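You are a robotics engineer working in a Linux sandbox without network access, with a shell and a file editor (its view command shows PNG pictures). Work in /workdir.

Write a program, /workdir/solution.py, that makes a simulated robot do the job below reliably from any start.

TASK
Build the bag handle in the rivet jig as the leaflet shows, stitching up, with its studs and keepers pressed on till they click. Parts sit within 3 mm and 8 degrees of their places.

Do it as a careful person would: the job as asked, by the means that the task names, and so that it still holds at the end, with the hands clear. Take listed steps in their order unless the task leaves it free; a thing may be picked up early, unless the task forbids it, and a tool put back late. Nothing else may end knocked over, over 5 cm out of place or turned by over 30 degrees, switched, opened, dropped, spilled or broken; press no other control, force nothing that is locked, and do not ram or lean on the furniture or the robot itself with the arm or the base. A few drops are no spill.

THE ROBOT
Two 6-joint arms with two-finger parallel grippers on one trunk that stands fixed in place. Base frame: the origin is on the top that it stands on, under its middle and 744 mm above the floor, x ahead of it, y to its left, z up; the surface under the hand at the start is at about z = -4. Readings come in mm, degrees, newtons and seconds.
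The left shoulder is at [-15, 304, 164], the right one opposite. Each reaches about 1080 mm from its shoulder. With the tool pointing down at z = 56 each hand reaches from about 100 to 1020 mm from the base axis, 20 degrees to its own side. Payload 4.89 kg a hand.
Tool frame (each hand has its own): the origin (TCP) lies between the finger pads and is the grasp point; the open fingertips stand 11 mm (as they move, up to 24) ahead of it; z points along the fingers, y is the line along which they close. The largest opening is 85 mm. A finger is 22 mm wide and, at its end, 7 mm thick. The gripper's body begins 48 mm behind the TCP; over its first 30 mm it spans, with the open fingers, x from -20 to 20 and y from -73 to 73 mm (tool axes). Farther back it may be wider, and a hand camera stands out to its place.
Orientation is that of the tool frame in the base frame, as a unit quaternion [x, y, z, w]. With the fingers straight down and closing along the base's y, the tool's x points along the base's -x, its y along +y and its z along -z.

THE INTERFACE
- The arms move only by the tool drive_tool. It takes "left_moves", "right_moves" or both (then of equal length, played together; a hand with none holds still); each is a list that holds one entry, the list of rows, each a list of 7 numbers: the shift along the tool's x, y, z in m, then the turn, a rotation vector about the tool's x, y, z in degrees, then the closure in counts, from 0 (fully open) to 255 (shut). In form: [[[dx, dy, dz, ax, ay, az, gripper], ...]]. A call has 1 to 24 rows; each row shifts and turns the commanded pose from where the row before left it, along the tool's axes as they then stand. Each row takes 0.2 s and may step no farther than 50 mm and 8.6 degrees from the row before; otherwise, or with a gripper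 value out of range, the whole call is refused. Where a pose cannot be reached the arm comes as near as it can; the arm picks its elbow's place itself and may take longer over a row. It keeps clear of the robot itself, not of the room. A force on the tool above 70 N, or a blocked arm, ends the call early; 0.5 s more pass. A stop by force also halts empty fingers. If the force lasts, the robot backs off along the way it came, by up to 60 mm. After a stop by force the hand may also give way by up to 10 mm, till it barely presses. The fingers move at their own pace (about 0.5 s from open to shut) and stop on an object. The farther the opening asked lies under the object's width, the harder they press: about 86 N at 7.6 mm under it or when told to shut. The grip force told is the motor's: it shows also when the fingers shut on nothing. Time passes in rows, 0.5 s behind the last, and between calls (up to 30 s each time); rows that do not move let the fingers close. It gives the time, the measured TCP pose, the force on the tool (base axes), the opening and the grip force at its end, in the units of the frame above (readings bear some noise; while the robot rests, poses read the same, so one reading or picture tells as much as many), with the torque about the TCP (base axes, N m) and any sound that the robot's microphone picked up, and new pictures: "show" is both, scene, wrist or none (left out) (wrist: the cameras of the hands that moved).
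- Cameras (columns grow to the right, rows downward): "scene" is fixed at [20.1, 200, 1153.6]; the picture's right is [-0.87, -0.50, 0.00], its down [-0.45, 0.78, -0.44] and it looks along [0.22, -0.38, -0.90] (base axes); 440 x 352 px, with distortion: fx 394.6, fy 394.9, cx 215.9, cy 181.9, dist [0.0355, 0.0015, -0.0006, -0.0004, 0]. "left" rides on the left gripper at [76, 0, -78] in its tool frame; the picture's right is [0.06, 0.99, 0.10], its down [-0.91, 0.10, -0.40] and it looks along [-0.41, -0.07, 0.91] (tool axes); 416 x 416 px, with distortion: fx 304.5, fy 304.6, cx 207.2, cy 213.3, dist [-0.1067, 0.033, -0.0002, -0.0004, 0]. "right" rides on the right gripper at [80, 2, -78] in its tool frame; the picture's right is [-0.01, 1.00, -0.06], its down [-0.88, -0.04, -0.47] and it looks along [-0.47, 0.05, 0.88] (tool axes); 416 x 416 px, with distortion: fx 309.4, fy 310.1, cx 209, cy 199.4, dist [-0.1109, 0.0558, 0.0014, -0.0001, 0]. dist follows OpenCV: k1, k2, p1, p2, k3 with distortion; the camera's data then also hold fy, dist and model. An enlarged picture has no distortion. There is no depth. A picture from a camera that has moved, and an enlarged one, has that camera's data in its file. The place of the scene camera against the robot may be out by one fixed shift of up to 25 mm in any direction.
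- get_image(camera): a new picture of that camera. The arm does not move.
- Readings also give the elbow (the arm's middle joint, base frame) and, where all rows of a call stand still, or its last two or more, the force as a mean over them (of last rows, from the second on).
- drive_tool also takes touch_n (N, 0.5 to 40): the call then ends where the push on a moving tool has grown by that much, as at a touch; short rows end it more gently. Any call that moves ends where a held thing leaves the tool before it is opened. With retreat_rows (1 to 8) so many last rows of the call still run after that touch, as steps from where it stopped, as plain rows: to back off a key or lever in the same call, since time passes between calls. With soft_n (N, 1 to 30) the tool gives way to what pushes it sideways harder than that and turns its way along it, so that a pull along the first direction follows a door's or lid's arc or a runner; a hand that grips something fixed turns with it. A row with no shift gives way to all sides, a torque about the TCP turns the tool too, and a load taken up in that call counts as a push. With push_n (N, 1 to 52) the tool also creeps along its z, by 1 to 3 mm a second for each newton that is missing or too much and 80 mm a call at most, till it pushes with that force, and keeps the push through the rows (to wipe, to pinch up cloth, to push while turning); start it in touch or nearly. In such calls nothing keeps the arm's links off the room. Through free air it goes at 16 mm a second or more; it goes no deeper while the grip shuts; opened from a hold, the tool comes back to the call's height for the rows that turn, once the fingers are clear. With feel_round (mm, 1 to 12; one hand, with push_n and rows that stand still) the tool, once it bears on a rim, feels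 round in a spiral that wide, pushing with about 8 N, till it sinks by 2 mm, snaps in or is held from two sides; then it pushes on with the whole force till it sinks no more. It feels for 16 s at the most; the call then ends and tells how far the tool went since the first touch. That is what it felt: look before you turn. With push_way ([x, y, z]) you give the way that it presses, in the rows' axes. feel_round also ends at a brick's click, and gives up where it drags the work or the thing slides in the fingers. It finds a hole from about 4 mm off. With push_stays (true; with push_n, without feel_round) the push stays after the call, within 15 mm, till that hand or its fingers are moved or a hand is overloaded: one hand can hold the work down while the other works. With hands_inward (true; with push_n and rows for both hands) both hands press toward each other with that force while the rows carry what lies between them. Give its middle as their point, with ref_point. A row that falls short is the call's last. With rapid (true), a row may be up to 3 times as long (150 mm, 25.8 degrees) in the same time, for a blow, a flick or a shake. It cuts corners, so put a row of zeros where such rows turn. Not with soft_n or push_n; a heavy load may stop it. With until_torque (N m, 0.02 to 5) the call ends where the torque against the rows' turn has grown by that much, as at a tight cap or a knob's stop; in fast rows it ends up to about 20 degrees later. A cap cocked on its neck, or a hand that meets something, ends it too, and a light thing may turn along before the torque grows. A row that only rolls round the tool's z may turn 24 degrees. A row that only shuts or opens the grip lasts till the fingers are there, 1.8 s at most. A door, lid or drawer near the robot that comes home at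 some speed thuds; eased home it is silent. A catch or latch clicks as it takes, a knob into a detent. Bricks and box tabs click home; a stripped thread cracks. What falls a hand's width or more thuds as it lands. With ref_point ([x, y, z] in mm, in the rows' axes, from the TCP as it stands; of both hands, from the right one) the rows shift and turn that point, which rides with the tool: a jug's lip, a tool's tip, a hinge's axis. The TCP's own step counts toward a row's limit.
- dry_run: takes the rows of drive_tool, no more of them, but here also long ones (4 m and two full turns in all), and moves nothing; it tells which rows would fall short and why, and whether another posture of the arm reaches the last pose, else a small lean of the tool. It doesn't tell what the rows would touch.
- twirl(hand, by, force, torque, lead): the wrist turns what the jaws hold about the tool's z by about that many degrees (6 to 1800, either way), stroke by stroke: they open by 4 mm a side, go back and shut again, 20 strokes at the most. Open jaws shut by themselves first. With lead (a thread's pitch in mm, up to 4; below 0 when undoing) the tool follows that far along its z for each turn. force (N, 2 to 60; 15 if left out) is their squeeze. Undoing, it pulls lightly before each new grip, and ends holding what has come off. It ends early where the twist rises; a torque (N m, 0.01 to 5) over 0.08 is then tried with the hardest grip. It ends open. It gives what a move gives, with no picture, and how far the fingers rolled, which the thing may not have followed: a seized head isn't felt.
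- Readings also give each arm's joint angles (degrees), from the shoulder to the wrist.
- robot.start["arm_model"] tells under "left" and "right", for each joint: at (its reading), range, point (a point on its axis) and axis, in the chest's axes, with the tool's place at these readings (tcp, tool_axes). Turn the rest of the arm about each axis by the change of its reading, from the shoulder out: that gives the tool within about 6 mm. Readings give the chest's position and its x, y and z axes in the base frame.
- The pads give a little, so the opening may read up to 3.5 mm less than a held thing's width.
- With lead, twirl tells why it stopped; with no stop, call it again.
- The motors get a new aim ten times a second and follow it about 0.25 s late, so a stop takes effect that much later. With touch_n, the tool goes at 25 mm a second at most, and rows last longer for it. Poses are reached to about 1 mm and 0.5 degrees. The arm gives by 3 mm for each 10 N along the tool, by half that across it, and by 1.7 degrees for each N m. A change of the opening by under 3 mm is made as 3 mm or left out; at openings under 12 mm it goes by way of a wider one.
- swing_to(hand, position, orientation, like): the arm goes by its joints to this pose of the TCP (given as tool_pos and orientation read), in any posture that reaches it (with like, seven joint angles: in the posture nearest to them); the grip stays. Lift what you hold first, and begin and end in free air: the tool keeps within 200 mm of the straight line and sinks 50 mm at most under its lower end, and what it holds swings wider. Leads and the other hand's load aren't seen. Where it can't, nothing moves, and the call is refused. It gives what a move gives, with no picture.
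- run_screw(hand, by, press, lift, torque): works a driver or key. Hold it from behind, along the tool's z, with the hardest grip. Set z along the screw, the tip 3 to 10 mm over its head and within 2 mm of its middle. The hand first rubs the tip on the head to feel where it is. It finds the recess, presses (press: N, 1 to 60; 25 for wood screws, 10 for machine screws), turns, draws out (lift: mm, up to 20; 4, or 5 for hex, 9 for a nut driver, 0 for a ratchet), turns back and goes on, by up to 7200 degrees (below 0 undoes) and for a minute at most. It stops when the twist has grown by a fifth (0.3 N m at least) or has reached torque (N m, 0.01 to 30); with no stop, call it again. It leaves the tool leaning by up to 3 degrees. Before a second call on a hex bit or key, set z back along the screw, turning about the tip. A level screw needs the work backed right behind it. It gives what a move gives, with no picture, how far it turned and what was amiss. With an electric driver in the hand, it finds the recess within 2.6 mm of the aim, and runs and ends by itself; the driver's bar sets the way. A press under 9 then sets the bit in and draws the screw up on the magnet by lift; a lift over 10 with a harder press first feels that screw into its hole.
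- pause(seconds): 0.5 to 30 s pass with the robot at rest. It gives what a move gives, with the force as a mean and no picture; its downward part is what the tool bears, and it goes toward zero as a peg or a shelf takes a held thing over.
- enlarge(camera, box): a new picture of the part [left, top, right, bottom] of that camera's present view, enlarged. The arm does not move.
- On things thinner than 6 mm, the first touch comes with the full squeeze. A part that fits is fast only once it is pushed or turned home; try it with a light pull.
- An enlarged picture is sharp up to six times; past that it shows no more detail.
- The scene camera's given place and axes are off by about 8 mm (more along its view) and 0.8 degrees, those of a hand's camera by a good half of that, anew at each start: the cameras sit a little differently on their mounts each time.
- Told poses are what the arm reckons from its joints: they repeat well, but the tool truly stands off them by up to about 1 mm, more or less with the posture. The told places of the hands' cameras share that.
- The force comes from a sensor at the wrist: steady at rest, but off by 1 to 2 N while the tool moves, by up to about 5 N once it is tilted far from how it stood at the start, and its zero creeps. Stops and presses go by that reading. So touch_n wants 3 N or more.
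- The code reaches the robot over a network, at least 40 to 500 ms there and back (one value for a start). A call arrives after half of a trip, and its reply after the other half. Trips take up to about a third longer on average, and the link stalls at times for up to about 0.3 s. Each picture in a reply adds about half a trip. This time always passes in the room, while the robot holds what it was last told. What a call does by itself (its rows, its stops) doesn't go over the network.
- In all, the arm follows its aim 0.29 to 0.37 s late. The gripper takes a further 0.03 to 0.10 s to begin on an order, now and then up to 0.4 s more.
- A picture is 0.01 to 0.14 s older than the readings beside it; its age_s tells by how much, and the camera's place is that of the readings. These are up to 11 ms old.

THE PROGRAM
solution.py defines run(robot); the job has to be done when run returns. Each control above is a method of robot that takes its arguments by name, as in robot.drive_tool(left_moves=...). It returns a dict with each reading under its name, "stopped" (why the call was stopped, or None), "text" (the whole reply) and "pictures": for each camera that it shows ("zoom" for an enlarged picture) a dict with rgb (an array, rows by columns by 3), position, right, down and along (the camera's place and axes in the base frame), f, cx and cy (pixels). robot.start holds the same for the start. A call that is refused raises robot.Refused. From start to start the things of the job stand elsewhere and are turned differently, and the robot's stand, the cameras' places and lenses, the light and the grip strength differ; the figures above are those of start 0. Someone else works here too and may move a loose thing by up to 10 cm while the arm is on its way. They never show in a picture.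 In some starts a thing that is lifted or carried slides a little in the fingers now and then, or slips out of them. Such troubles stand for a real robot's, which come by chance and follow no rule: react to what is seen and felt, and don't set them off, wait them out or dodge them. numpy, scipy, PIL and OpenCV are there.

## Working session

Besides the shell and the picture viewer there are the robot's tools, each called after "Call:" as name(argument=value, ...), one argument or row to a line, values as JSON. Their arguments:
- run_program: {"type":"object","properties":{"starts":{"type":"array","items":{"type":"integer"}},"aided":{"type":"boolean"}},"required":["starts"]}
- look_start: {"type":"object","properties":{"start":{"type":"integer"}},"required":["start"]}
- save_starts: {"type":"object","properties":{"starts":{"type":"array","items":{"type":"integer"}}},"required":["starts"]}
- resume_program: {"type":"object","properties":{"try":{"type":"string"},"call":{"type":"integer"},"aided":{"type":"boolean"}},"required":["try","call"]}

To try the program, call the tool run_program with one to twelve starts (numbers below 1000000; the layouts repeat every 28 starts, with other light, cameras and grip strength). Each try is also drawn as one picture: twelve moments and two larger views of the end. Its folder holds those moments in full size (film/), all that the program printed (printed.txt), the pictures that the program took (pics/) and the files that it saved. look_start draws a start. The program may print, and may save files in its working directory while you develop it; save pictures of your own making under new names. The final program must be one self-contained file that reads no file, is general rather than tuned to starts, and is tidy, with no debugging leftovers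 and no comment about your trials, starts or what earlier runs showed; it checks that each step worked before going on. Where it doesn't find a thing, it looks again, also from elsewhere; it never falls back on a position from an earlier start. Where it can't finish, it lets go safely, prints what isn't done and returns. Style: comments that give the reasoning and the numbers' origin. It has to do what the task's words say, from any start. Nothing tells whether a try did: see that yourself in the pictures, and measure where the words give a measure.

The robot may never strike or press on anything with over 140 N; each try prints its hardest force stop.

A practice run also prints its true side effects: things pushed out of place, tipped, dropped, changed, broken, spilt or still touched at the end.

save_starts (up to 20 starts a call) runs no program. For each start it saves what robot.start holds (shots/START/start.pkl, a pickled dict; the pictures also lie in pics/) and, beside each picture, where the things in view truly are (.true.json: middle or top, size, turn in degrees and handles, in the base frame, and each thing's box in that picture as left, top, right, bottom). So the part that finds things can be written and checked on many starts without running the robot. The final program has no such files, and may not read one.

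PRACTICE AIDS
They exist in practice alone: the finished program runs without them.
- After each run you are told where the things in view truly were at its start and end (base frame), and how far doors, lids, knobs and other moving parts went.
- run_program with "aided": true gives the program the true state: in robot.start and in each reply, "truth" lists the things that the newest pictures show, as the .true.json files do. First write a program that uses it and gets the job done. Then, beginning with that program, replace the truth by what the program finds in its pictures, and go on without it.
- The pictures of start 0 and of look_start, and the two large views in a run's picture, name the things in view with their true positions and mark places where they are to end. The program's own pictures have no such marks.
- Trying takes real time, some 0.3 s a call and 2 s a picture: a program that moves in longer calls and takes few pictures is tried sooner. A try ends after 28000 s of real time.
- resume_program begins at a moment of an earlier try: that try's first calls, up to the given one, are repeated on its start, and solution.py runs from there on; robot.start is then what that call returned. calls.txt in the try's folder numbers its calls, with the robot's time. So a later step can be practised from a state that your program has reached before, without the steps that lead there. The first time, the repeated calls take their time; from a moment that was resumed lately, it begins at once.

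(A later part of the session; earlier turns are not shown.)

```bash
cd /workdir && cat src/30_pic.py src/40_leaflet.py; sed -n 76,200p src/42_jig.py
```

```text
# ---------------------------------------------------------------------------------------------
# Pictures
# ---------------------------------------------------------------------------------------------
def fingertip(opening):
    """How far the fingertips stand ahead of the TCP: they swing on 57 mm links, 11 to 24 mm."""
    return 23.9 - 57.0 + np.sqrt(57.0 ** 2 - (opening / 2 - 6.3) ** 2)


def corners(*ranges):
    return np.array(list(itertools.product(*ranges)), float)


class Picture:
    """A hand camera's picture. Its pose follows the hand's present camera calibration."""

    def __init__(self, hand, data):
        self.hand, self.rgb = hand, data["rgb"]
        self.told_place = np.array(data["position"], float)
        self.told_axes = np.c_[data["right"], data["down"], data["along"]]
        self.focal = np.array([data["f"], data.get("fy", data["f"])])
        self.middle = np.array([data["cx"], data["cy"]]) - 0.5  # told from the picture's corner
        self.dist = np.array(data.get("dist", np.zeros(5)), float)
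        self.tool_p, self.tool_R, self.opening = hand.p, hand.R, hand.opening

    def pose(self, error=None):
        """The camera's place and axes, given its mounting error (shift in mm, turn in degrees)."""
        error = self.hand.camera_error if error is None else error
        return (self.told_place + self.told_axes @ error[:3],
                self.told_axes @ cv2.Rodrigues(np.radians(error[3:]))[0])

    def project(self, points, error=None):
        place, axes = self.pose(error)
        seen = (np.asarray(points) - place) @ axes
        flat = seen[..., :2] / np.maximum(seen[..., 2:], 1.0)
        x, y = flat[..., 0], flat[..., 1]
        k1, k2, p1, p2, _ = self.dist
        r2 = np.minimum(x * x + y * y, 2.0)  # the lens model only holds inside the picture
        radial = 1 + k1 * r2 + k2 * r2 * r2
        bent = np.stack([x * radial + 2 * p1 * x * y + p2 * (r2 + 2 * x * x),
                         y * radial + 2 * p2 * x * y + p1 * (r2 + 2 * y * y)], -1)
        return bent * self.focal + self.middle

    def rays(self, pixels):
        bent = (np.reshape(pixels, (-1, 1, 2)) - self.middle) / self.focal
        flat = cv2.undistortPoints(bent, np.eye(3), self.dist)[:, 0]
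        return np.c_[flat, np.ones(len(flat))] @ self.pose()[1].T

    def on_level(self, pixels, z):
        """Where the pixels' rays meet the level z."""
        place, rays = self.pose()[0], self.rays(pixels)
        return place + rays * (z - place[2]) / np.minimum(rays[:, 2:], -0.05)

    def sample(self, image, pixels):
        """The image at any array of pixels. (OpenCV takes them only in rows of limited length.)"""
        shape, depth = np.shape(pixels)[:-1], image.shape[2:]
        rows = np.resize(np.float32(pixels), (math.prod(shape) // 256 + 1, 256, 2))
        values = cv2.remap(image, rows, None, cv2.INTER_LINEAR, borderMode=cv2.BORDER_REPLICATE)
        return values.reshape(-1, *depth)[:math.prod(shape)].reshape(*shape, *depth)

    def shows(self, points, rim=3):
        pixels = self.project(points)
        return ((pixels > rim) & (pixels < np.array(self.rgb.shape[1::-1]) - 1 - rim)).all(-1)

    def colour(self, points):
        """The median colour of those points that are in view; black if there are none."""
        pixels = self.project(points)
        seen = self.shows(points) & (self.sample(np.float32(self.fingers()), pixels) == 0)
        return np.median(self.sample(colours(self.rgb), pixels[seen]), 0) if seen.any() else np.zeros(3)

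    def cover(self, bodies):
        """Mask of the pixels that convex bodies, each given by its corners, take up."""
        mask = np.zeros(self.rgb.shape[:2], np.uint8)
        for body in bodies:
            outline = cv2.convexHull(np.int32(np.round(self.project(body).clip(-9e3, 9e3) * 16)))
            cv2.fillConvexPoly(mask, outline, 1, shift=4)
        return mask > 0

    def fingers(self, spare=3.0):
        """Mask of the hand's own fingers and body, `spare` mm larger all round."""
        inner, tip = self.opening / 2 - spare, fingertip(self.opening)
        bodies = [corners((-30, 24 + spare), (-75, 75), (-60, spare - 48))]
        for side in (-1, 1):
            pad = corners((-11 - spare, 11 + spare), (inner, inner + 8 + 2 * spare), [tip + spare])
            root = corners((-11 - spare, 11 + spare), (inner, inner + 17 + 2 * spare), [tip - 38])
            links = np.vstack([corners((-20, 20 + spare), (inner + 2, inner + 34), [tip - 38]),
                               corners((-20, 20 + spare), (6, 76), [-58])])
            bodies += [np.vstack([pad, root]) * (1, side, 1), links * (1, side, 1)]
        return self.cover([body @ self.tool_R.T + self.tool_p for body in bodies])


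def colours(rgb, blur=0.8):
    """Log brightness, warmth (red over blue) and redness (red over green) of each pixel.

    Shade, grain and colour casts only add constants here, so the wood looks plain in the ratios.
    """
    red, green, blue = np.moveaxis(np.log(cv2.GaussianBlur(np.float32(rgb), (0, 0), blur) + 4), 2, 0)
    return np.dstack([(red + green + blue) / 3, red - blue, red - green])


class TopView:
    """A picture laid out on a level, rows along the bearing `yaw` and columns to its left."""

    def __init__(self, picture, middle, half, grain, yaw=0.0):
        self.picture, self.grain = picture, grain
        self.axes = np.array([heading(yaw), heading(yaw + 90)])
        reach = np.round(np.broadcast_to(half, 2) / grain).astype(int)
        self.origin = np.asarray(middle, float) - reach * grain @ self.axes
        self.points = self.place(np.moveaxis(np.indices(2 * reach + 1), 0, 2))
        self.pixels = picture.project(self.points)
        # Blur first where a cell spans several pixels, or the grain of the picture would stay.
        spacing = np.linalg.norm(self.pixels[tuple(reach)] - self.pixels[tuple(reach + 1)]) / 1.4
        self.colours = self.lay(colours(picture.rgb, float(np.clip(spacing / 2, 0.6, 3))))
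        self.seen = picture.shows(self.points) & (self.lay(np.float32(picture.fingers())) == 0)

    def place(self, cell):
        return self.origin + np.asarray(cell) * self.grain @ self.axes

    def distance(self, point):
        return np.hypot(self.points[..., 0] - point[0], self.points[..., 1] - point[1])

    def lay(self, image):
        return self.picture.sample(image, self.pixels)


# ---------------------------------------------------------------------------------------------
# The leaflet
# ---------------------------------------------------------------------------------------------
# Places on the sheet are in sheet widths, to the right of and up from the middle of its lower
# edge. Its nine drawings of the jig, each 0.25 long: middle, fall to the right, darkness.
DRAWINGS = [((-0.319, 0.544), 0.076, 1.0), ((0, 0.521), 0.08, 0.5), ((0.319, 0.511), 0.076, 0.5),
            ((-0.319, 0.295), 0.074, 0.5), ((0, 0.298), 0.076, 0.5), ((0.319, 0.305), 0.076, 0.5),
            ((-0.319, 0.096), 0.076, 0.5), ((0, 0.118), 0.076, 1.0), ((0.319, 0.108), 0.0, 1.0)]
# The long strip that hovers over the jig in step 3 and in step 5, from end to end.
STRIP_IN_STEP = {3: ((0.235, 0.585), (0.405, 0.533)), 5: ((-0.085, 0.373), (0.085, 0.322))}
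SHEET_HEIGHT, STAND_DEPTH = 0.73, 0.46
SHEET_LEAN = 60.0  # degrees from the table


def on_sheet(sheet, table, places):
    """Base-frame points of places on a sheet (x, y of its foot, bearing of its back, width)."""
    x, y, yaw, width = (np.asarray(sheet, float)[..., i, None] for i in range(4))
    right, up = np.transpose(places)
    back = up * np.cos(np.radians(SHEET_LEAN))
    cos, sin = np.cos(np.radians(yaw)), np.sin(np.radians(yaw))
    return np.stack([x + width * (back * cos + right * sin), y + width * (back * sin - right * cos),
                     table + width * up * np.sin(np.radians(SHEET_LEAN))], -1)


def darkness(picture, reach):
    """0 on the brightest surface within `reach` pixels, 1 where the picture is black."""
    grey = cv2.GaussianBlur(picture.rgb.astype(np.float32).mean(2), (0, 0), 0.8)
    return 1 - grey / (ndimage.grey_closing(grey, size=reach) + 1)


def match_sheet(picture, table, guesses):
    """The sheet, near the best of the guesses, whose drawings fit the picture, and how well."""
    places, expected = [], []
    for middle, fall, dark in DRAWINGS:
        left, right = np.add(middle, (-0.125, fall / 2)), np.add(middle, (0.125, -fall / 2))
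        for point in np.linspace(left, right, 4):
            places += [point, point - (0.01, 0.04)]
            expected += [dark, 0]
        places += [left - (0.035, 0), right + (0.035, 0)]
        expected += [0, 0]
    expected = np.array(expected)
    span = np.ptp(picture.project(on_sheet(np.mean(guesses, 0), table, places))[:, 0])
    ink = cv2.GaussianBlur(darkness(picture, int(span / 9)), (0, 0), span / 90)
    hidden = np.float32(picture.fingers())

    def correlation(sheets):
        points = on_sheet(np.atleast_2d(sheets), table, places)
        pixels = picture.project(points)
        seen = picture.shows(points) & (picture.sample(hidden, pixels) == 0)
        count = seen.sum(1, keepdims=True) + 1e-6
        a, b = ((v - (v * seen).sum(1, keepdims=True) / count) * seen
                for v in (picture.sample(ink, pixels), expected))
        return ((a * b).sum(1) / np.sqrt((a * a).sum(1) * (b * b).sum(1) + 0.5)
                * np.minimum(1, count[:, 0] / (0.6 * len(places))))

    starts = guesses[np.argsort(-correlation(guesses))[:4]]
    fits = [descend(lambda s: -correlation(s)[0], start, (6, 6, 2, 10)) for start in starts]
    best = min(fits, key=lambda fit: fit.fun)
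    return best.x, -best.fun


def read_order(picture, sheet, table):
    """The long strips from the bottom up, or None if steps 3 and 5 do not tell them apart."""
    span = np.ptp(picture.project(on_sheet(sheet, table, [(-0.5, 0.3), (0.5, 0.3)]))[:, 0])
    ink, hidden = darkness(picture, int(span / 9)), np.float32(picture.fingers())
    shade = {}
    for step, ends in STRIP_IN_STEP.items():
        # The drawn strip is thin: try lines a little above and below and keep the darkest.
        lines = np.array([on_sheet(sheet, table, np.linspace(*ends, 15) + (0, rise))
                          for rise in np.linspace(-0.012, 0.012, 13)])
        pixels = picture.project(lines)
        if not picture.shows(lines).all() or picture.sample(hidden, pixels).any():
            return None
        shade[step] = np.median(picture.sample(ink, pixels), axis=1).max()
    note("shade", shade)
    if abs(shade[3] - shade[5]) < 0.15:  # printed black reads about 0.75, beige about 0.35
        return None
    return ("black", "beige") if shade[3] > shade[5] else ("beige", "black")


def leaflet_corners(sheet, table):
    """The corners of the wedge that the sheet and its stand fill."""
    face = on_sheet(sheet, table, list(itertools.product((-0.5, 0.5), (0, SHEET_HEIGHT))))
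    return np.vstack([face, face[::2] + heading(sheet[2]) * sheet[3] * STAND_DEPTH])


        cells = np.argwhere(labels[window] == number) + [w.start for w in window]
        if len(cells) * view.grain ** 2 >= least_area:
            middle, sides, angle = cv2.minAreaRect(np.int32(cells))
            yaw = bearing(view.axes[0]) + angle + (90 if sides[1] > sides[0] else 0)
            found.append(Blob(view.place(middle), (max(sides) + 1) * view.grain,
                              (min(sides) + 1) * view.grain, yaw, len(cells) * view.grain ** 2,
                              not unseen[tuple(cells.T)].any()))
    return found


def find_plate(view):
    """The blob of the jig's blue plate, whole or in part, or None."""
    warmth = view.colours[..., 1]
    blue, wood = np.percentile(warmth[view.seen], (1, 60))
    # Grey things (bar, floor, walls) lie about half way from wood to blue.
    mask = (warmth < wood - max(0.68 * (wood - blue), 0.4)) & view.seen
    mask = ndimage.binary_closing(mask, iterations=3) | mask
    blobs = [blob for blob in rectangles(view, mask, 4000) if 0.8 < blob.width / PLATE[1] < 1.25]
    return max(blobs, key=lambda blob: blob.area, default=None)


def find_ring(picture, middle, radius, reach, signed=True):
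    """The middle of a round rim within `reach` of where it is expected, or None.

    A pocket is shaded inside all round (`signed`); a hole may show anything that lies under it.
    """
    grain = radius / 30
    view = TopView(picture, middle, reach + 1.4 * radius, grain)
    layers = cv2.GaussianBlur(view.colours, (0, 0), 1.2)[..., :1 if signed else 3]
    angles = np.linspace(0, 2 * np.pi, 48, endpoint=False)
    spokes = np.c_[np.cos(angles), np.sin(angles)]

    def steps(centres, radii):
        """Outward change of colour along each spoke, between the given radii."""
        cells = (centres[:, None, None] + spokes[:, None] * radii[:, None])[..., ::-1]
        change = np.diff(picture.sample(layers, cells), axis=2)
        seen = picture.sample(np.float32(view.seen), cells).min(2) > 0.99
        return (change[..., 0] if signed else np.linalg.norm(change, axis=3)) * seen[..., None]

    offsets = np.arange(-reach, reach, 2.5 * grain) / grain
    centres = np.array(list(itertools.product(offsets, offsets))) + len(layers) // 2
    coarse = steps(centres, np.array([25.0, 28.5, 32.0, 35.5])).max(2)
    centre, size = centres[np.sqrt(coarse.clip(0, 0.3)).mean(1).argmax()], 30.0
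    for band in (6, 3):
        radii = size + np.arange(-band, band + 0.1, 0.25)
        edge = ndimage.gaussian_filter1d(steps(centre[None], radii)[0], 2, axis=1)
        found = radii[edge.argmax(1)] + 0.125
        usable = edge.max(1) > 0
        if usable.sum() < 30:
            return None
        fit = optimize.least_squares(lambda c: (spokes @ c[:2] + c[2] - found)[usable],
                                     (0, 0, size), loss="cauchy", f_scale=0.5)
        centre, size = centre + fit.x[:2], fit.x[2]
    if (np.abs(fit.fun) < 1.2).sum() < 30 or not 25 < size < 35:
        return None
    RINGS.append(size * grain)
    return view.place(centre)


def find_pockets(picture, jig, reach):
    """Sightings (picture, pocket, pixel) of the pockets that the picture shows."""
    rims = [(index, find_ring(picture, middle, POCKET_RADIUS * jig.scale, reach))
            for index, middle in enumerate(jig.pockets()) if picture.shows(middle, 10)]
    return [(picture, index, picture.project(rim)) for index, rim in rims if rim is not None]


def adjust(sightings, rough):
    """The camera's mounting error and the jig that explain the sightings, and their misses (mm)."""
    # What is known beforehand: the mount to 5 mm and 0.5 degrees, the jig to about 10 mm.
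    prior = np.r_[np.zeros(6), rough.numbers]
    doubt = np.array([5, 5, 5, 0.5, 0.5, 0.5, 15, 15, 6, 3, 0.04])

    def misses(x):
        pockets = Jig(x[6:]).pockets()
        return np.array([(picture.project(pockets[index], x[:6]) - pixel) / picture.focal
                         * np.linalg.norm(pockets[index] - picture.told_place)
                         for picture, index, pixel in sightings])

    def weighed(x):
        return np.r_[misses(x).ravel() / 0.2, (x - prior) / doubt]  # a sighting is good to 0.2 mm

    x = optimize.least_squares(weighed, prior, x_scale=doubt, loss="soft_l1").x
    return x[:6], Jig(x[6:]), np.linalg.norm(misses(x), axis=1)
```

```bash
cd /workdir && sed -n 44,200p src/46_spot.py; cat src/48_fit.py; sed -n 57,200p src/60_cell.py
```

```text
        for blob in rectangles(view, mask, 40):
            length, width = blob.length / scale, blob.width / scale
            if length > 48 or not 6 < width < 26:
                continue
            distance = view.distance(blob.middle)
            inside = mask & (distance < blob.length / 2)
            rim = view.seen & (np.abs(distance - blob.length / 2 - 7) < 3)
            if not inside.any() or not rim.any():
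                continue
            lean = apart(camera, blob.middle) / camera[2]  # seen aslant, a part looks longer
            # A true part is of its size and colour, stands out well and lies on plain ground.
            plainly = (weight * min(1, contrast[inside].max() / 2.2) * (1 if blob.whole else 0.6)
                       * np.exp(-min(tints[rim, 1].std() / 0.2, 0.8) ** 2))
            cold = tints[inside, 1].mean() < -0.03
            solid = length > 26 and blob.area / scale ** 2 > 270 + 180 * lean
            for name, size, looks in (
                    ("stud", (14 + 4 * lean, 14), 1 if cold else 0.3),
                    ("post", (14 + 10 * lean, 14), 0.3 if cold or solid else 1),
                    ("keeper", (34 + 6 * lean, 14 + 6 * lean), 1 - 0.4 * cold if solid else 0.4)):
                sized = np.exp(-((length - size[0]) / 11) ** 2 - ((width - size[1]) / 8) ** 2)
                found.append((name, blob.middle, blob.yaw + 90, plainly * sized * looks))
    return found


def find_bars(view, shade, length, width, count):
    """The best places of a bar that stands out in `shade`, each as (middle, bearing, trust)."""
    if (shade[view.seen] > 0.6).sum() * view.grain ** 2 < 0.3 * length * width:
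        return []
    size = int(np.hypot(*shade.shape))
    shade = np.float32(np.where(view.seen, shade.clip(0, 2), np.nan))
    inner, flank = (int(round(share * width / view.grain)) for share in (0.28, 0.72))
    cells, beyond = int(length / view.grain) | 1, int(20 / view.grain)
    # A ridge all along the bar, and none just beyond its ends.
    kernel = np.r_[np.full(beyond, -0.25 / beyond), np.full(cells, 1 / cells),
                   np.full(beyond, -0.25 / beyond)]
    yaws, scores = np.arange(0, 180, 900 / length), []
    for yaw in yaws:
        warp = cv2.getRotationMatrix2D((shade.shape[1] / 2, shade.shape[0] / 2), -yaw, 1)
        warp[:, 2] += (size - np.array(shade.shape[::-1])) / 2
        turned = cv2.warpAffine(shade, warp, (size, size), borderValue=np.nan)
        ridge = (np.minimum(np.roll(turned, inner, 1), np.roll(turned, -inner, 1))
                 - np.maximum(np.roll(turned, flank, 1), np.roll(turned, -flank, 1)))
        score = ndimage.correlate1d(np.nan_to_num(ridge.clip(0, 1), nan=0.1), kernel, axis=0)
        scores.append(cv2.warpAffine(score, warp, shade.shape[::-1], flags=cv2.WARP_INVERSE_MAP))
    best, found = np.max(scores, 0), []
    for _ in range(count):
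        cell = np.unravel_index(best.argmax(), best.shape)
        found.append((view.place(cell), yaws[np.argmax([s[cell] for s in scores])], best[cell]))
        best = best * (view.distance(view.place(cell)) > 35)
    return found


def spot_leather(view, scale):
    """Strips and tabs in a top view, each as (name, middle, bearing, trust)."""
    bright = (view.colours - surroundings(view, 200))[..., 0]
    _, warm, red = np.moveaxis(view.colours - wood_colour(view), 2, 0)
    # Each shade is about 1 or more on its leather, and 0 on wood.
    looks = [("beige", (bright + 2 * (warm + 0.18).clip(None, 0)) / 0.2, 290, 1),
             ("black", -(warm + 0.4 * bright) / 0.25, 290, 1),
             ("core", red / 0.3, 180, 1), ("tab", red / 0.16, 56, 2)]
    found = []
    for name, shade, length, count in looks:
        for middle, yaw, trust in find_bars(view, shade, length * scale, 25 * scale, count):
            if name == "tab":  # its brass ring, yellower than all else, marks the outer end
                ends = [view.distance(middle + way * scale * heading(yaw)) < 22 for way in (44, -44)]
                yellow = [(warm - red > 0.12)[view.seen & end].sum() for end in ends]
                trust *= np.clip(np.ptp(yellow) * view.grain ** 2 / 150, 0.3, 1)
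                yaw += 180 * np.argmax(yellow)
                middle = middle - 7 * scale * heading(yaw)
            found.append((name, middle, yaw, trust))
    return found


def spot_overturned(view, scale):
    """The stitched strip lying on its face. It then looks like wood, but for its dark holes."""
    dark = ndimage.black_tophat(view.colours[..., 0], int(16 / view.grain)) * view.seen
    holes = [blob.middle for blob in rectangles(view, dark > 0.35, 15) if blob.length < 14]
    found = []
    for middle, end in itertools.permutations(holes, 2):
        if abs(apart(middle, end) / scale - POCKETS[4]) < 8:
            row = middle + np.outer(POCKETS / POCKETS[4], end - middle)
            count = (cdist(row, holes).min(1) < 3).sum()
            strip = Part("black", middle, turn("z", bearing(end - middle)), scale)
            # The beige strip has the same holes, but is brighter than the wood by 0.2 or more.
            if count > 2 and (face_colour(view.picture, strip) - wood_colour(view)).max() < 0.17:
                found.append(("black", middle, strip.yaw, 0.3 * (count - 2)))
    return found


# ---------------------------------------------------------------------------------------------
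# Fitting a part's outline to a close-up
# ---------------------------------------------------------------------------------------------
SHOWS_RIMS = 0.2  # a face that is turned to the camera less than this (cosine) shows no rims


class Edges:
    """The colour edges of a picture, for fitting a part that lies about where `part` does."""

    def __init__(self, picture, part):
        self.picture = picture
        self.per_mm = picture.focal[0] / np.linalg.norm(part.middle() - picture.pose()[0])
        self.blur = max(0.16 * self.per_mm, 0.8)
        self.bright, self.warmth, _ = cv2.split(colours(picture.rgb, self.blur))
        rgb = cv2.GaussianBlur(np.float32(picture.rgb), (0, 0), self.blur)
        if part.name == "black":  # wipe out the stitching, which outshines the edge beside it
            brush = cv2.getStructuringElement(cv2.MORPH_ELLIPSE, (int(4 * self.per_mm) | 1,) * 2)
            rgb = cv2.morphologyEx(rgb, cv2.MORPH_OPEN, brush)
        # Relative changes of brightness, warmth and redness. Dividing by a broad mean, rather
        # than taking logarithms, leaves a blurred edge where it is.
        level = cv2.GaussianBlur(rgb, (0, 0), 6 * self.blur) + 10
        mix = np.float32([[1 / 3, 1.2, 1.2], [1 / 3, 0, -1.2], [1 / 3, -1.2, 0]])
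        gx, gy = (cv2.Sobel(rgb, -1, *way) / level @ mix for way in ((1, 0), (0, 1)))
        self.tensor = np.dstack([(gx * gx).sum(2), 2 * (gx * gy).sum(2), (gy * gy).sum(2)])
        self.tensor /= np.median(self.tensor[..., ::2]) + 1e-7  # in units of the picture's grain
        self.hidden = np.float32(picture.fingers(0.6))

    def across(self, pixels, normals, tensor=None):
        """Edge strength across the outline: `pixels` holds a row for each of its points."""
        tensor = self.picture.sample(self.tensor if tensor is None else tensor, pixels)
        x, y = normals.T
        return np.sqrt(np.einsum("ijk,ki->ij", tensor, [x * x, x * y, y * y]).clip(0))

    def inside(self, part):
        return self.picture.cover([part.at(body) for body in part.kind.bodies])

    def brassy(self, part):
        """Whether the part is of a much warmer colour than the grey or blue around it."""
        inside = self.inside(part)
        around = self.picture.cover([part.box(3)]) & ~inside
        return inside.any() and (np.percentile(self.warmth[inside], 70)
                                 > np.percentile(self.warmth[around], 30) + 0.4)

    def glinting(self, part):
        """Whether a lamp is mirrored in the part: nothing matt comes as near to white."""
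        return (self.bright[self.inside(part)] > math.log(175)).any()

    def facing(self, part):
        """1 if the part's top faces the camera, -1 if its underside does."""
        toward = self.picture.pose()[0] - part.p
        return toward @ part.R[:, 2] / np.linalg.norm(toward)

    def outline(self, part):
        """Points (part's frame) on its visible outline and rims, and their normals (picture)."""
        picture, loops, hulls = self.picture, [], []
        for body in part.kind.bodies:
            pixels = np.float32(picture.project(part.at(body)))
            order = cv2.convexHull(pixels, returnPoints=False)[:, 0]
            loops.append(evenly(body[order], int(12 * np.sqrt(np.ptp(body, axis=0).sum()))))
            hulls.append(pixels[order])
        loops += [rim for rim, side in part.kind.rims if side * self.facing(part) > SHOWS_RIMS]
        points, normals = [], []
        for index, loop in enumerate(loops):
            pixels = picture.project(part.at(loop))
            along = np.roll(pixels, 1, 0) - np.roll(pixels, -1, 0)
            free = picture.shows(part.at(loop)) & (picture.sample(self.hidden, pixels) == 0)
            for hull in (hulls[:index] + hulls[index + 1:]) if index < len(hulls) else ():
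                free &= [cv2.pointPolygonTest(hull, tuple(pixel), True) < -0.1 for pixel in pixels]
            points.append(loop[free])
            normals.append((along[:, ::-1] * (1, -1) / np.hypot(*along.T)[:, None])[free])
        return np.vstack(points), np.vstack(normals)

    def search(self, seeds, ways, reach):
        """The seeds, each shifted along two ways to where it meets most edges; the best first."""
        step = max(np.sqrt(np.prod(reach)) / 14, 0.3)
        shifts = corners(*(np.arange(-r, r + step / 2, step) for r in reach)) @ ways
        tensor = cv2.GaussianBlur(self.tensor, (0, 0), 0.4 * step * self.per_mm)
        found = []
        for seed in seeds:
            points, normals = self.outline(seed)
            if len(points) < 20:
                found.append((0, seed))
                continue
            skip = len(points) // 90 + 1
            pixels = self.picture.project(seed.at(points[::skip])[:, None] + shifts)
            strength = self.across(pixels, normals[::skip], tensor)
            scores = (strength / (strength + 8)).mean(0)
            found.append((scores.max(), seed.moved(shifts[scores.argmax()])))
        return [part for _, part in sorted(found, key=lambda pair: -pair[0])]

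    def snap_to(self, part, band):
        """Outline points, their normals and the edges' pixels within `band` mm; the share found."""
        points, normals = self.outline(part)
        if len(points) < 20:
            return points[:0], normals[:0], normals[:0], 0.0
        offsets = np.linspace(-1, 1, 41) * max(band * self.per_mm, 1.5)
        pixels = self.picture.project(part.at(points))[:, None] + normals[:, None] * offsets[:, None]
        strength = self.across(pixels, normals)
        peak = strength.argmax(1)
        edges = pixels[range(len(peak)), peak]
        # An edge has to stand out of the grain, and run along the outline to within 30 degrees.
        crossing = self.across(edges[:, None], normals[:, ::-1] * (1, -1))[:, 0]
        found = (peak % 40 > 0) & (strength.max(1) > np.maximum(3.5, 1.7 * crossing))
        return points[found], normals[found], edges[found], found.mean()

    def refine(self, part, axes, doubt, prior=None):
        """The pose near `part` that fits the edges; its trust is the share of them found.

        `doubt` says how far (mm, degrees) it may lie from `prior`, along and about the axes.
        """
        def posed(x):
            spin = cv2.Rodrigues(axes @ np.radians(x[3:]))[0]
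            return Part(part.name, prior.p + axes @ x[:3], spin @ prior.R, part.scale)

        def misses(x):
            return ((self.picture.project(posed(x).at(points)) - edges) * normals).sum(1) / self.blur

        prior = prior or part
        x = np.r_[(part.p - prior.p) @ axes,
                  Rotation.from_matrix(part.R @ prior.R.T).as_rotvec(degrees=True) @ axes]
        for band in (2.5, 1.6) * (part.kind.holes > 1) + (1.0, 0.6, 0.4):
            points, normals, edges, _ = self.snap_to(posed(x), band)
            for _ in range(4):  # Gauss-Newton, in which stray edges count little
                miss = misses(x)
                slopes = np.transpose([(misses(x + step) - miss) / 0.01 for step in 0.01 * np.eye(6)])
                weighed = slopes.T * 0.5 / (1 + (2 * miss / max(band, 1) ** 2) ** 2)
                pull = np.diag(1 / np.square(doubt))
                x = x - np.linalg.solve(weighed @ slopes + pull, weighed @ miss + pull @ x)
        fitted = posed(x)
        fitted.trust = self.snap_to(fitted, 0.3)[3]
        return fitted


def evenly(loop, count):
    """So many points at even steps round a closed line."""
    loop = np.vstack([loop, loop[:1]])
    run = np.r_[0, np.linalg.norm(np.diff(loop, axis=0), axis=1).cumsum()]
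    steps = np.linspace(0, run[-1], count, endpoint=False)
    return np.transpose([np.interp(steps, run, column) for column in loop.T])


    def side_border(self, picture, outward):
        """The plane at which the table's wood ends, or the picture does, in a direction."""
        start = at_height(picture.tool_p, self.table) - 100 * outward
        view = TopView(picture, start + 250 * outward, (250, 200), 5, bearing(outward))
        view.seen &= self.unhidden(picture, view.points.reshape(-1, 3),
                                   picture.hand.other.now).reshape(view.seen.shape)
        warmth = view.colours[..., 1]
        wood = view.seen & (warmth > np.median(warmth[:24][view.seen[:24]]) - 0.15)
        wooden = wood.sum(1) > 0.25 * view.seen.sum(1) + 3
        # Strips that lie on the table make gaps too, but none of 60 mm.
        beyond = ndimage.binary_opening(~np.r_[wooden, [False] * 12], np.ones(12))
        reach = start @ outward + view.grain * beyond.argmax()
        foot = ARM_FOOT * (1, picture.hand.sign, 1) @ outward + 75  # that stands on the table
        note("border", picture.hand.name, reach, foot)
        return [*-outward, max(reach, foot)]

    def fence(self, sheet, sides):
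        """Make obstacles of the leaflet and of the room round the table, to which it is square."""
        self.leaflet = leaflet_corners(sheet, self.table)
        back = heading(sheet[2])
        self.borders = np.array([[*-back, back @ self.leaflet[-1]]])  # a wall is right behind it
        self.borders = np.vstack([self.borders, *(
            self.side_border(side, heading(sheet[2] + 90 * side.hand.sign)) for side in sides)])
        walls = self.borders + np.outer((0, OVERHANG, OVERHANG), (0, 0, 0, 1))
        for hand in self.hands:
            hand.fence([ConvexHull(self.leaflet).equations, *walls[:, None]])
            note("rests", [round(r.numbers[0]) for r in hand.rests])

    def read_leaflet(self):
        """Find the leaflet and the table's sides. Returns the long strips from the bottom up."""
        for hand in self.hands:
            hand.rise(max(OVER_LEAFLET - hand.p[2], 0))
        if not (self.right.park() and self.left.park()):
            raise Failed("the arms find no way to their rests")
        sides = [keep("side", hand.snap()) for hand in self.hands]
        hand = self.left
        guesses = corners(range(380, 660, 14), range(-330, 340, 15), range(-21, 22, 7),
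                          range(380, 480, 25))
        for y, yaw in ((20, 0), (150, 20), (-100, -20), (20, 0)):
            R = aim(yaw, 24)
            if not hand.go_to_any((hand.camera_at((x, y, 460), R), R) for x in (180, 240, 300)):
                continue
            sheet, fit = match_sheet(keep("leaflet", hand.snap()), self.table, guesses)
            if fit < 0.75:  # a true match correlates with about 0.95
                continue
            self.fence(sheet, sides)
            # Face it squarely, with the fingers swung up out of the way of its top row.
            place = at_height(sheet, 380) - 250 * heading(sheet[2])
            hand.go_to_any((hand.camera_at(place, R), R)
                           for R in (aim(sheet[2], tilt) for tilt in (38, 32)))
            picture = keep("sheet", hand.zoom(self.leaflet[:4]))
            sheet, fit = match_sheet(picture, self.table, sheet + corners(*[(-8, 0, 8)] * 2, [0], [0]))
            order = read_order(picture, sheet, self.table) if fit > 0.75 else None
            note("leaflet", sheet, fit, order)
            if order:
                return order
        raise Failed("the leaflet could not be read")

    def find_jig(self):
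        """The jig to within about 10 mm, from its blue plate."""
        hand = self.left
        places = [(310, 0), (310, 200), (310, -150), (220, 0), (420, 0)]
        for _ in range(8):
            place = at_height(places.pop(0), 440) if places else None
            if place is None or not hand.go_to_any(
                    (hand.camera_at(place, R), R) for R in (aim(yaw, -22) for yaw in (0, -90, -45))):
                continue
            plate = find_plate(self.table_view(keep("jig", hand.snap()), self.table + PLATE_TOP))
            note("plate", plate)
            if plate and 0.87 < plate.length / PLATE[0] < 1.14 and plate.whole:
                return Jig([*plate.middle[:2], self.table + BAR_TOP, plate.yaw % 180,
                            plate.length / PLATE[0]])
            if plate and apart(plate.middle, place) > 25:
                places.insert(0, plate.middle)
        raise Failed("the jig was not found")

    def calibrate(self, hand, rough):
        """Find how the hand's camera truly sits, and the jig, from views of the empty pockets.

        Turning the hand about its own axis shows the camera's offset across it, tilting it the
        offset along it, and near and far views its angles.
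        """
        hand.other.park()
        hand.jig, sightings = rough, []
        ahead = bearing(rough.middle - ARM_FOOT * (1, hand.sign, 1)) + 15 * hand.sign
        views = [(0, 0, 0, 190), (0, 0, -22, 80), (0, 0, 25, 80), (0, 0, 0, 45),
                 (0, 120, 0, HOVER), (0, 0, 0, HOVER), (0, -120, 0, HOVER),
                 (-100, -30, 0, HOVER), (100, -30, 0, HOVER)]
        spare_views = [(0, 60, 15, 120), (0, -60, -15, 120), (50, 90, 0, 60), (-50, -90, 0, 60)]
        for count, (along, yaw, tilt, distance) in enumerate(views + spare_views, 1):
            target = hand.jig.at((along * hand.sign, 0, 0))
            turns = [aim(ahead + hand.sign * yaw + more, tilt) for more in (0, -25, 25, -50, 50)]
            if hand.go_to_any(((target - distance * R[:, 2], R) for R in turns), opening=WIDE_OPEN):
                near = np.abs(POCKETS - along * hand.sign) < (130 if count == 1 else 60)
                picture = keep("calib", hand.zoom(np.vstack([cube(p, 16) for p in hand.jig.pockets()[near]])))
                sightings += find_pockets(picture, hand.jig, 14 if count < 7 else 8)
            if len(sightings) >= 3:
                hand.camera_error, hand.jig, misses = adjust(sightings, rough)
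                good = {id(sighting[0]) for sighting, miss in zip(sightings, misses) if miss < 0.6}
                if count >= len(views) and len(good) >= len(views) - 1:
                    break
        else:
            raise Failed(f"the {hand.name} camera could not be calibrated on the jig's pockets")
        note("calib", hand.name, count, len(sightings), hand.camera_error, hand.jig.numbers, round(hand.jig.scale, 4), "miss", np.mean(misses), np.max(misses), "r", np.median(RINGS) / hand.jig.scale)
        bar = hand.jig.at(corners(range(-160, 160), (-9, 9), [0]))
        hand.grey = np.median([picture.colour(bar) for picture, _, _ in sightings], 0)
        self.table, self.scale = hand.jig.table, hand.jig.scale
```

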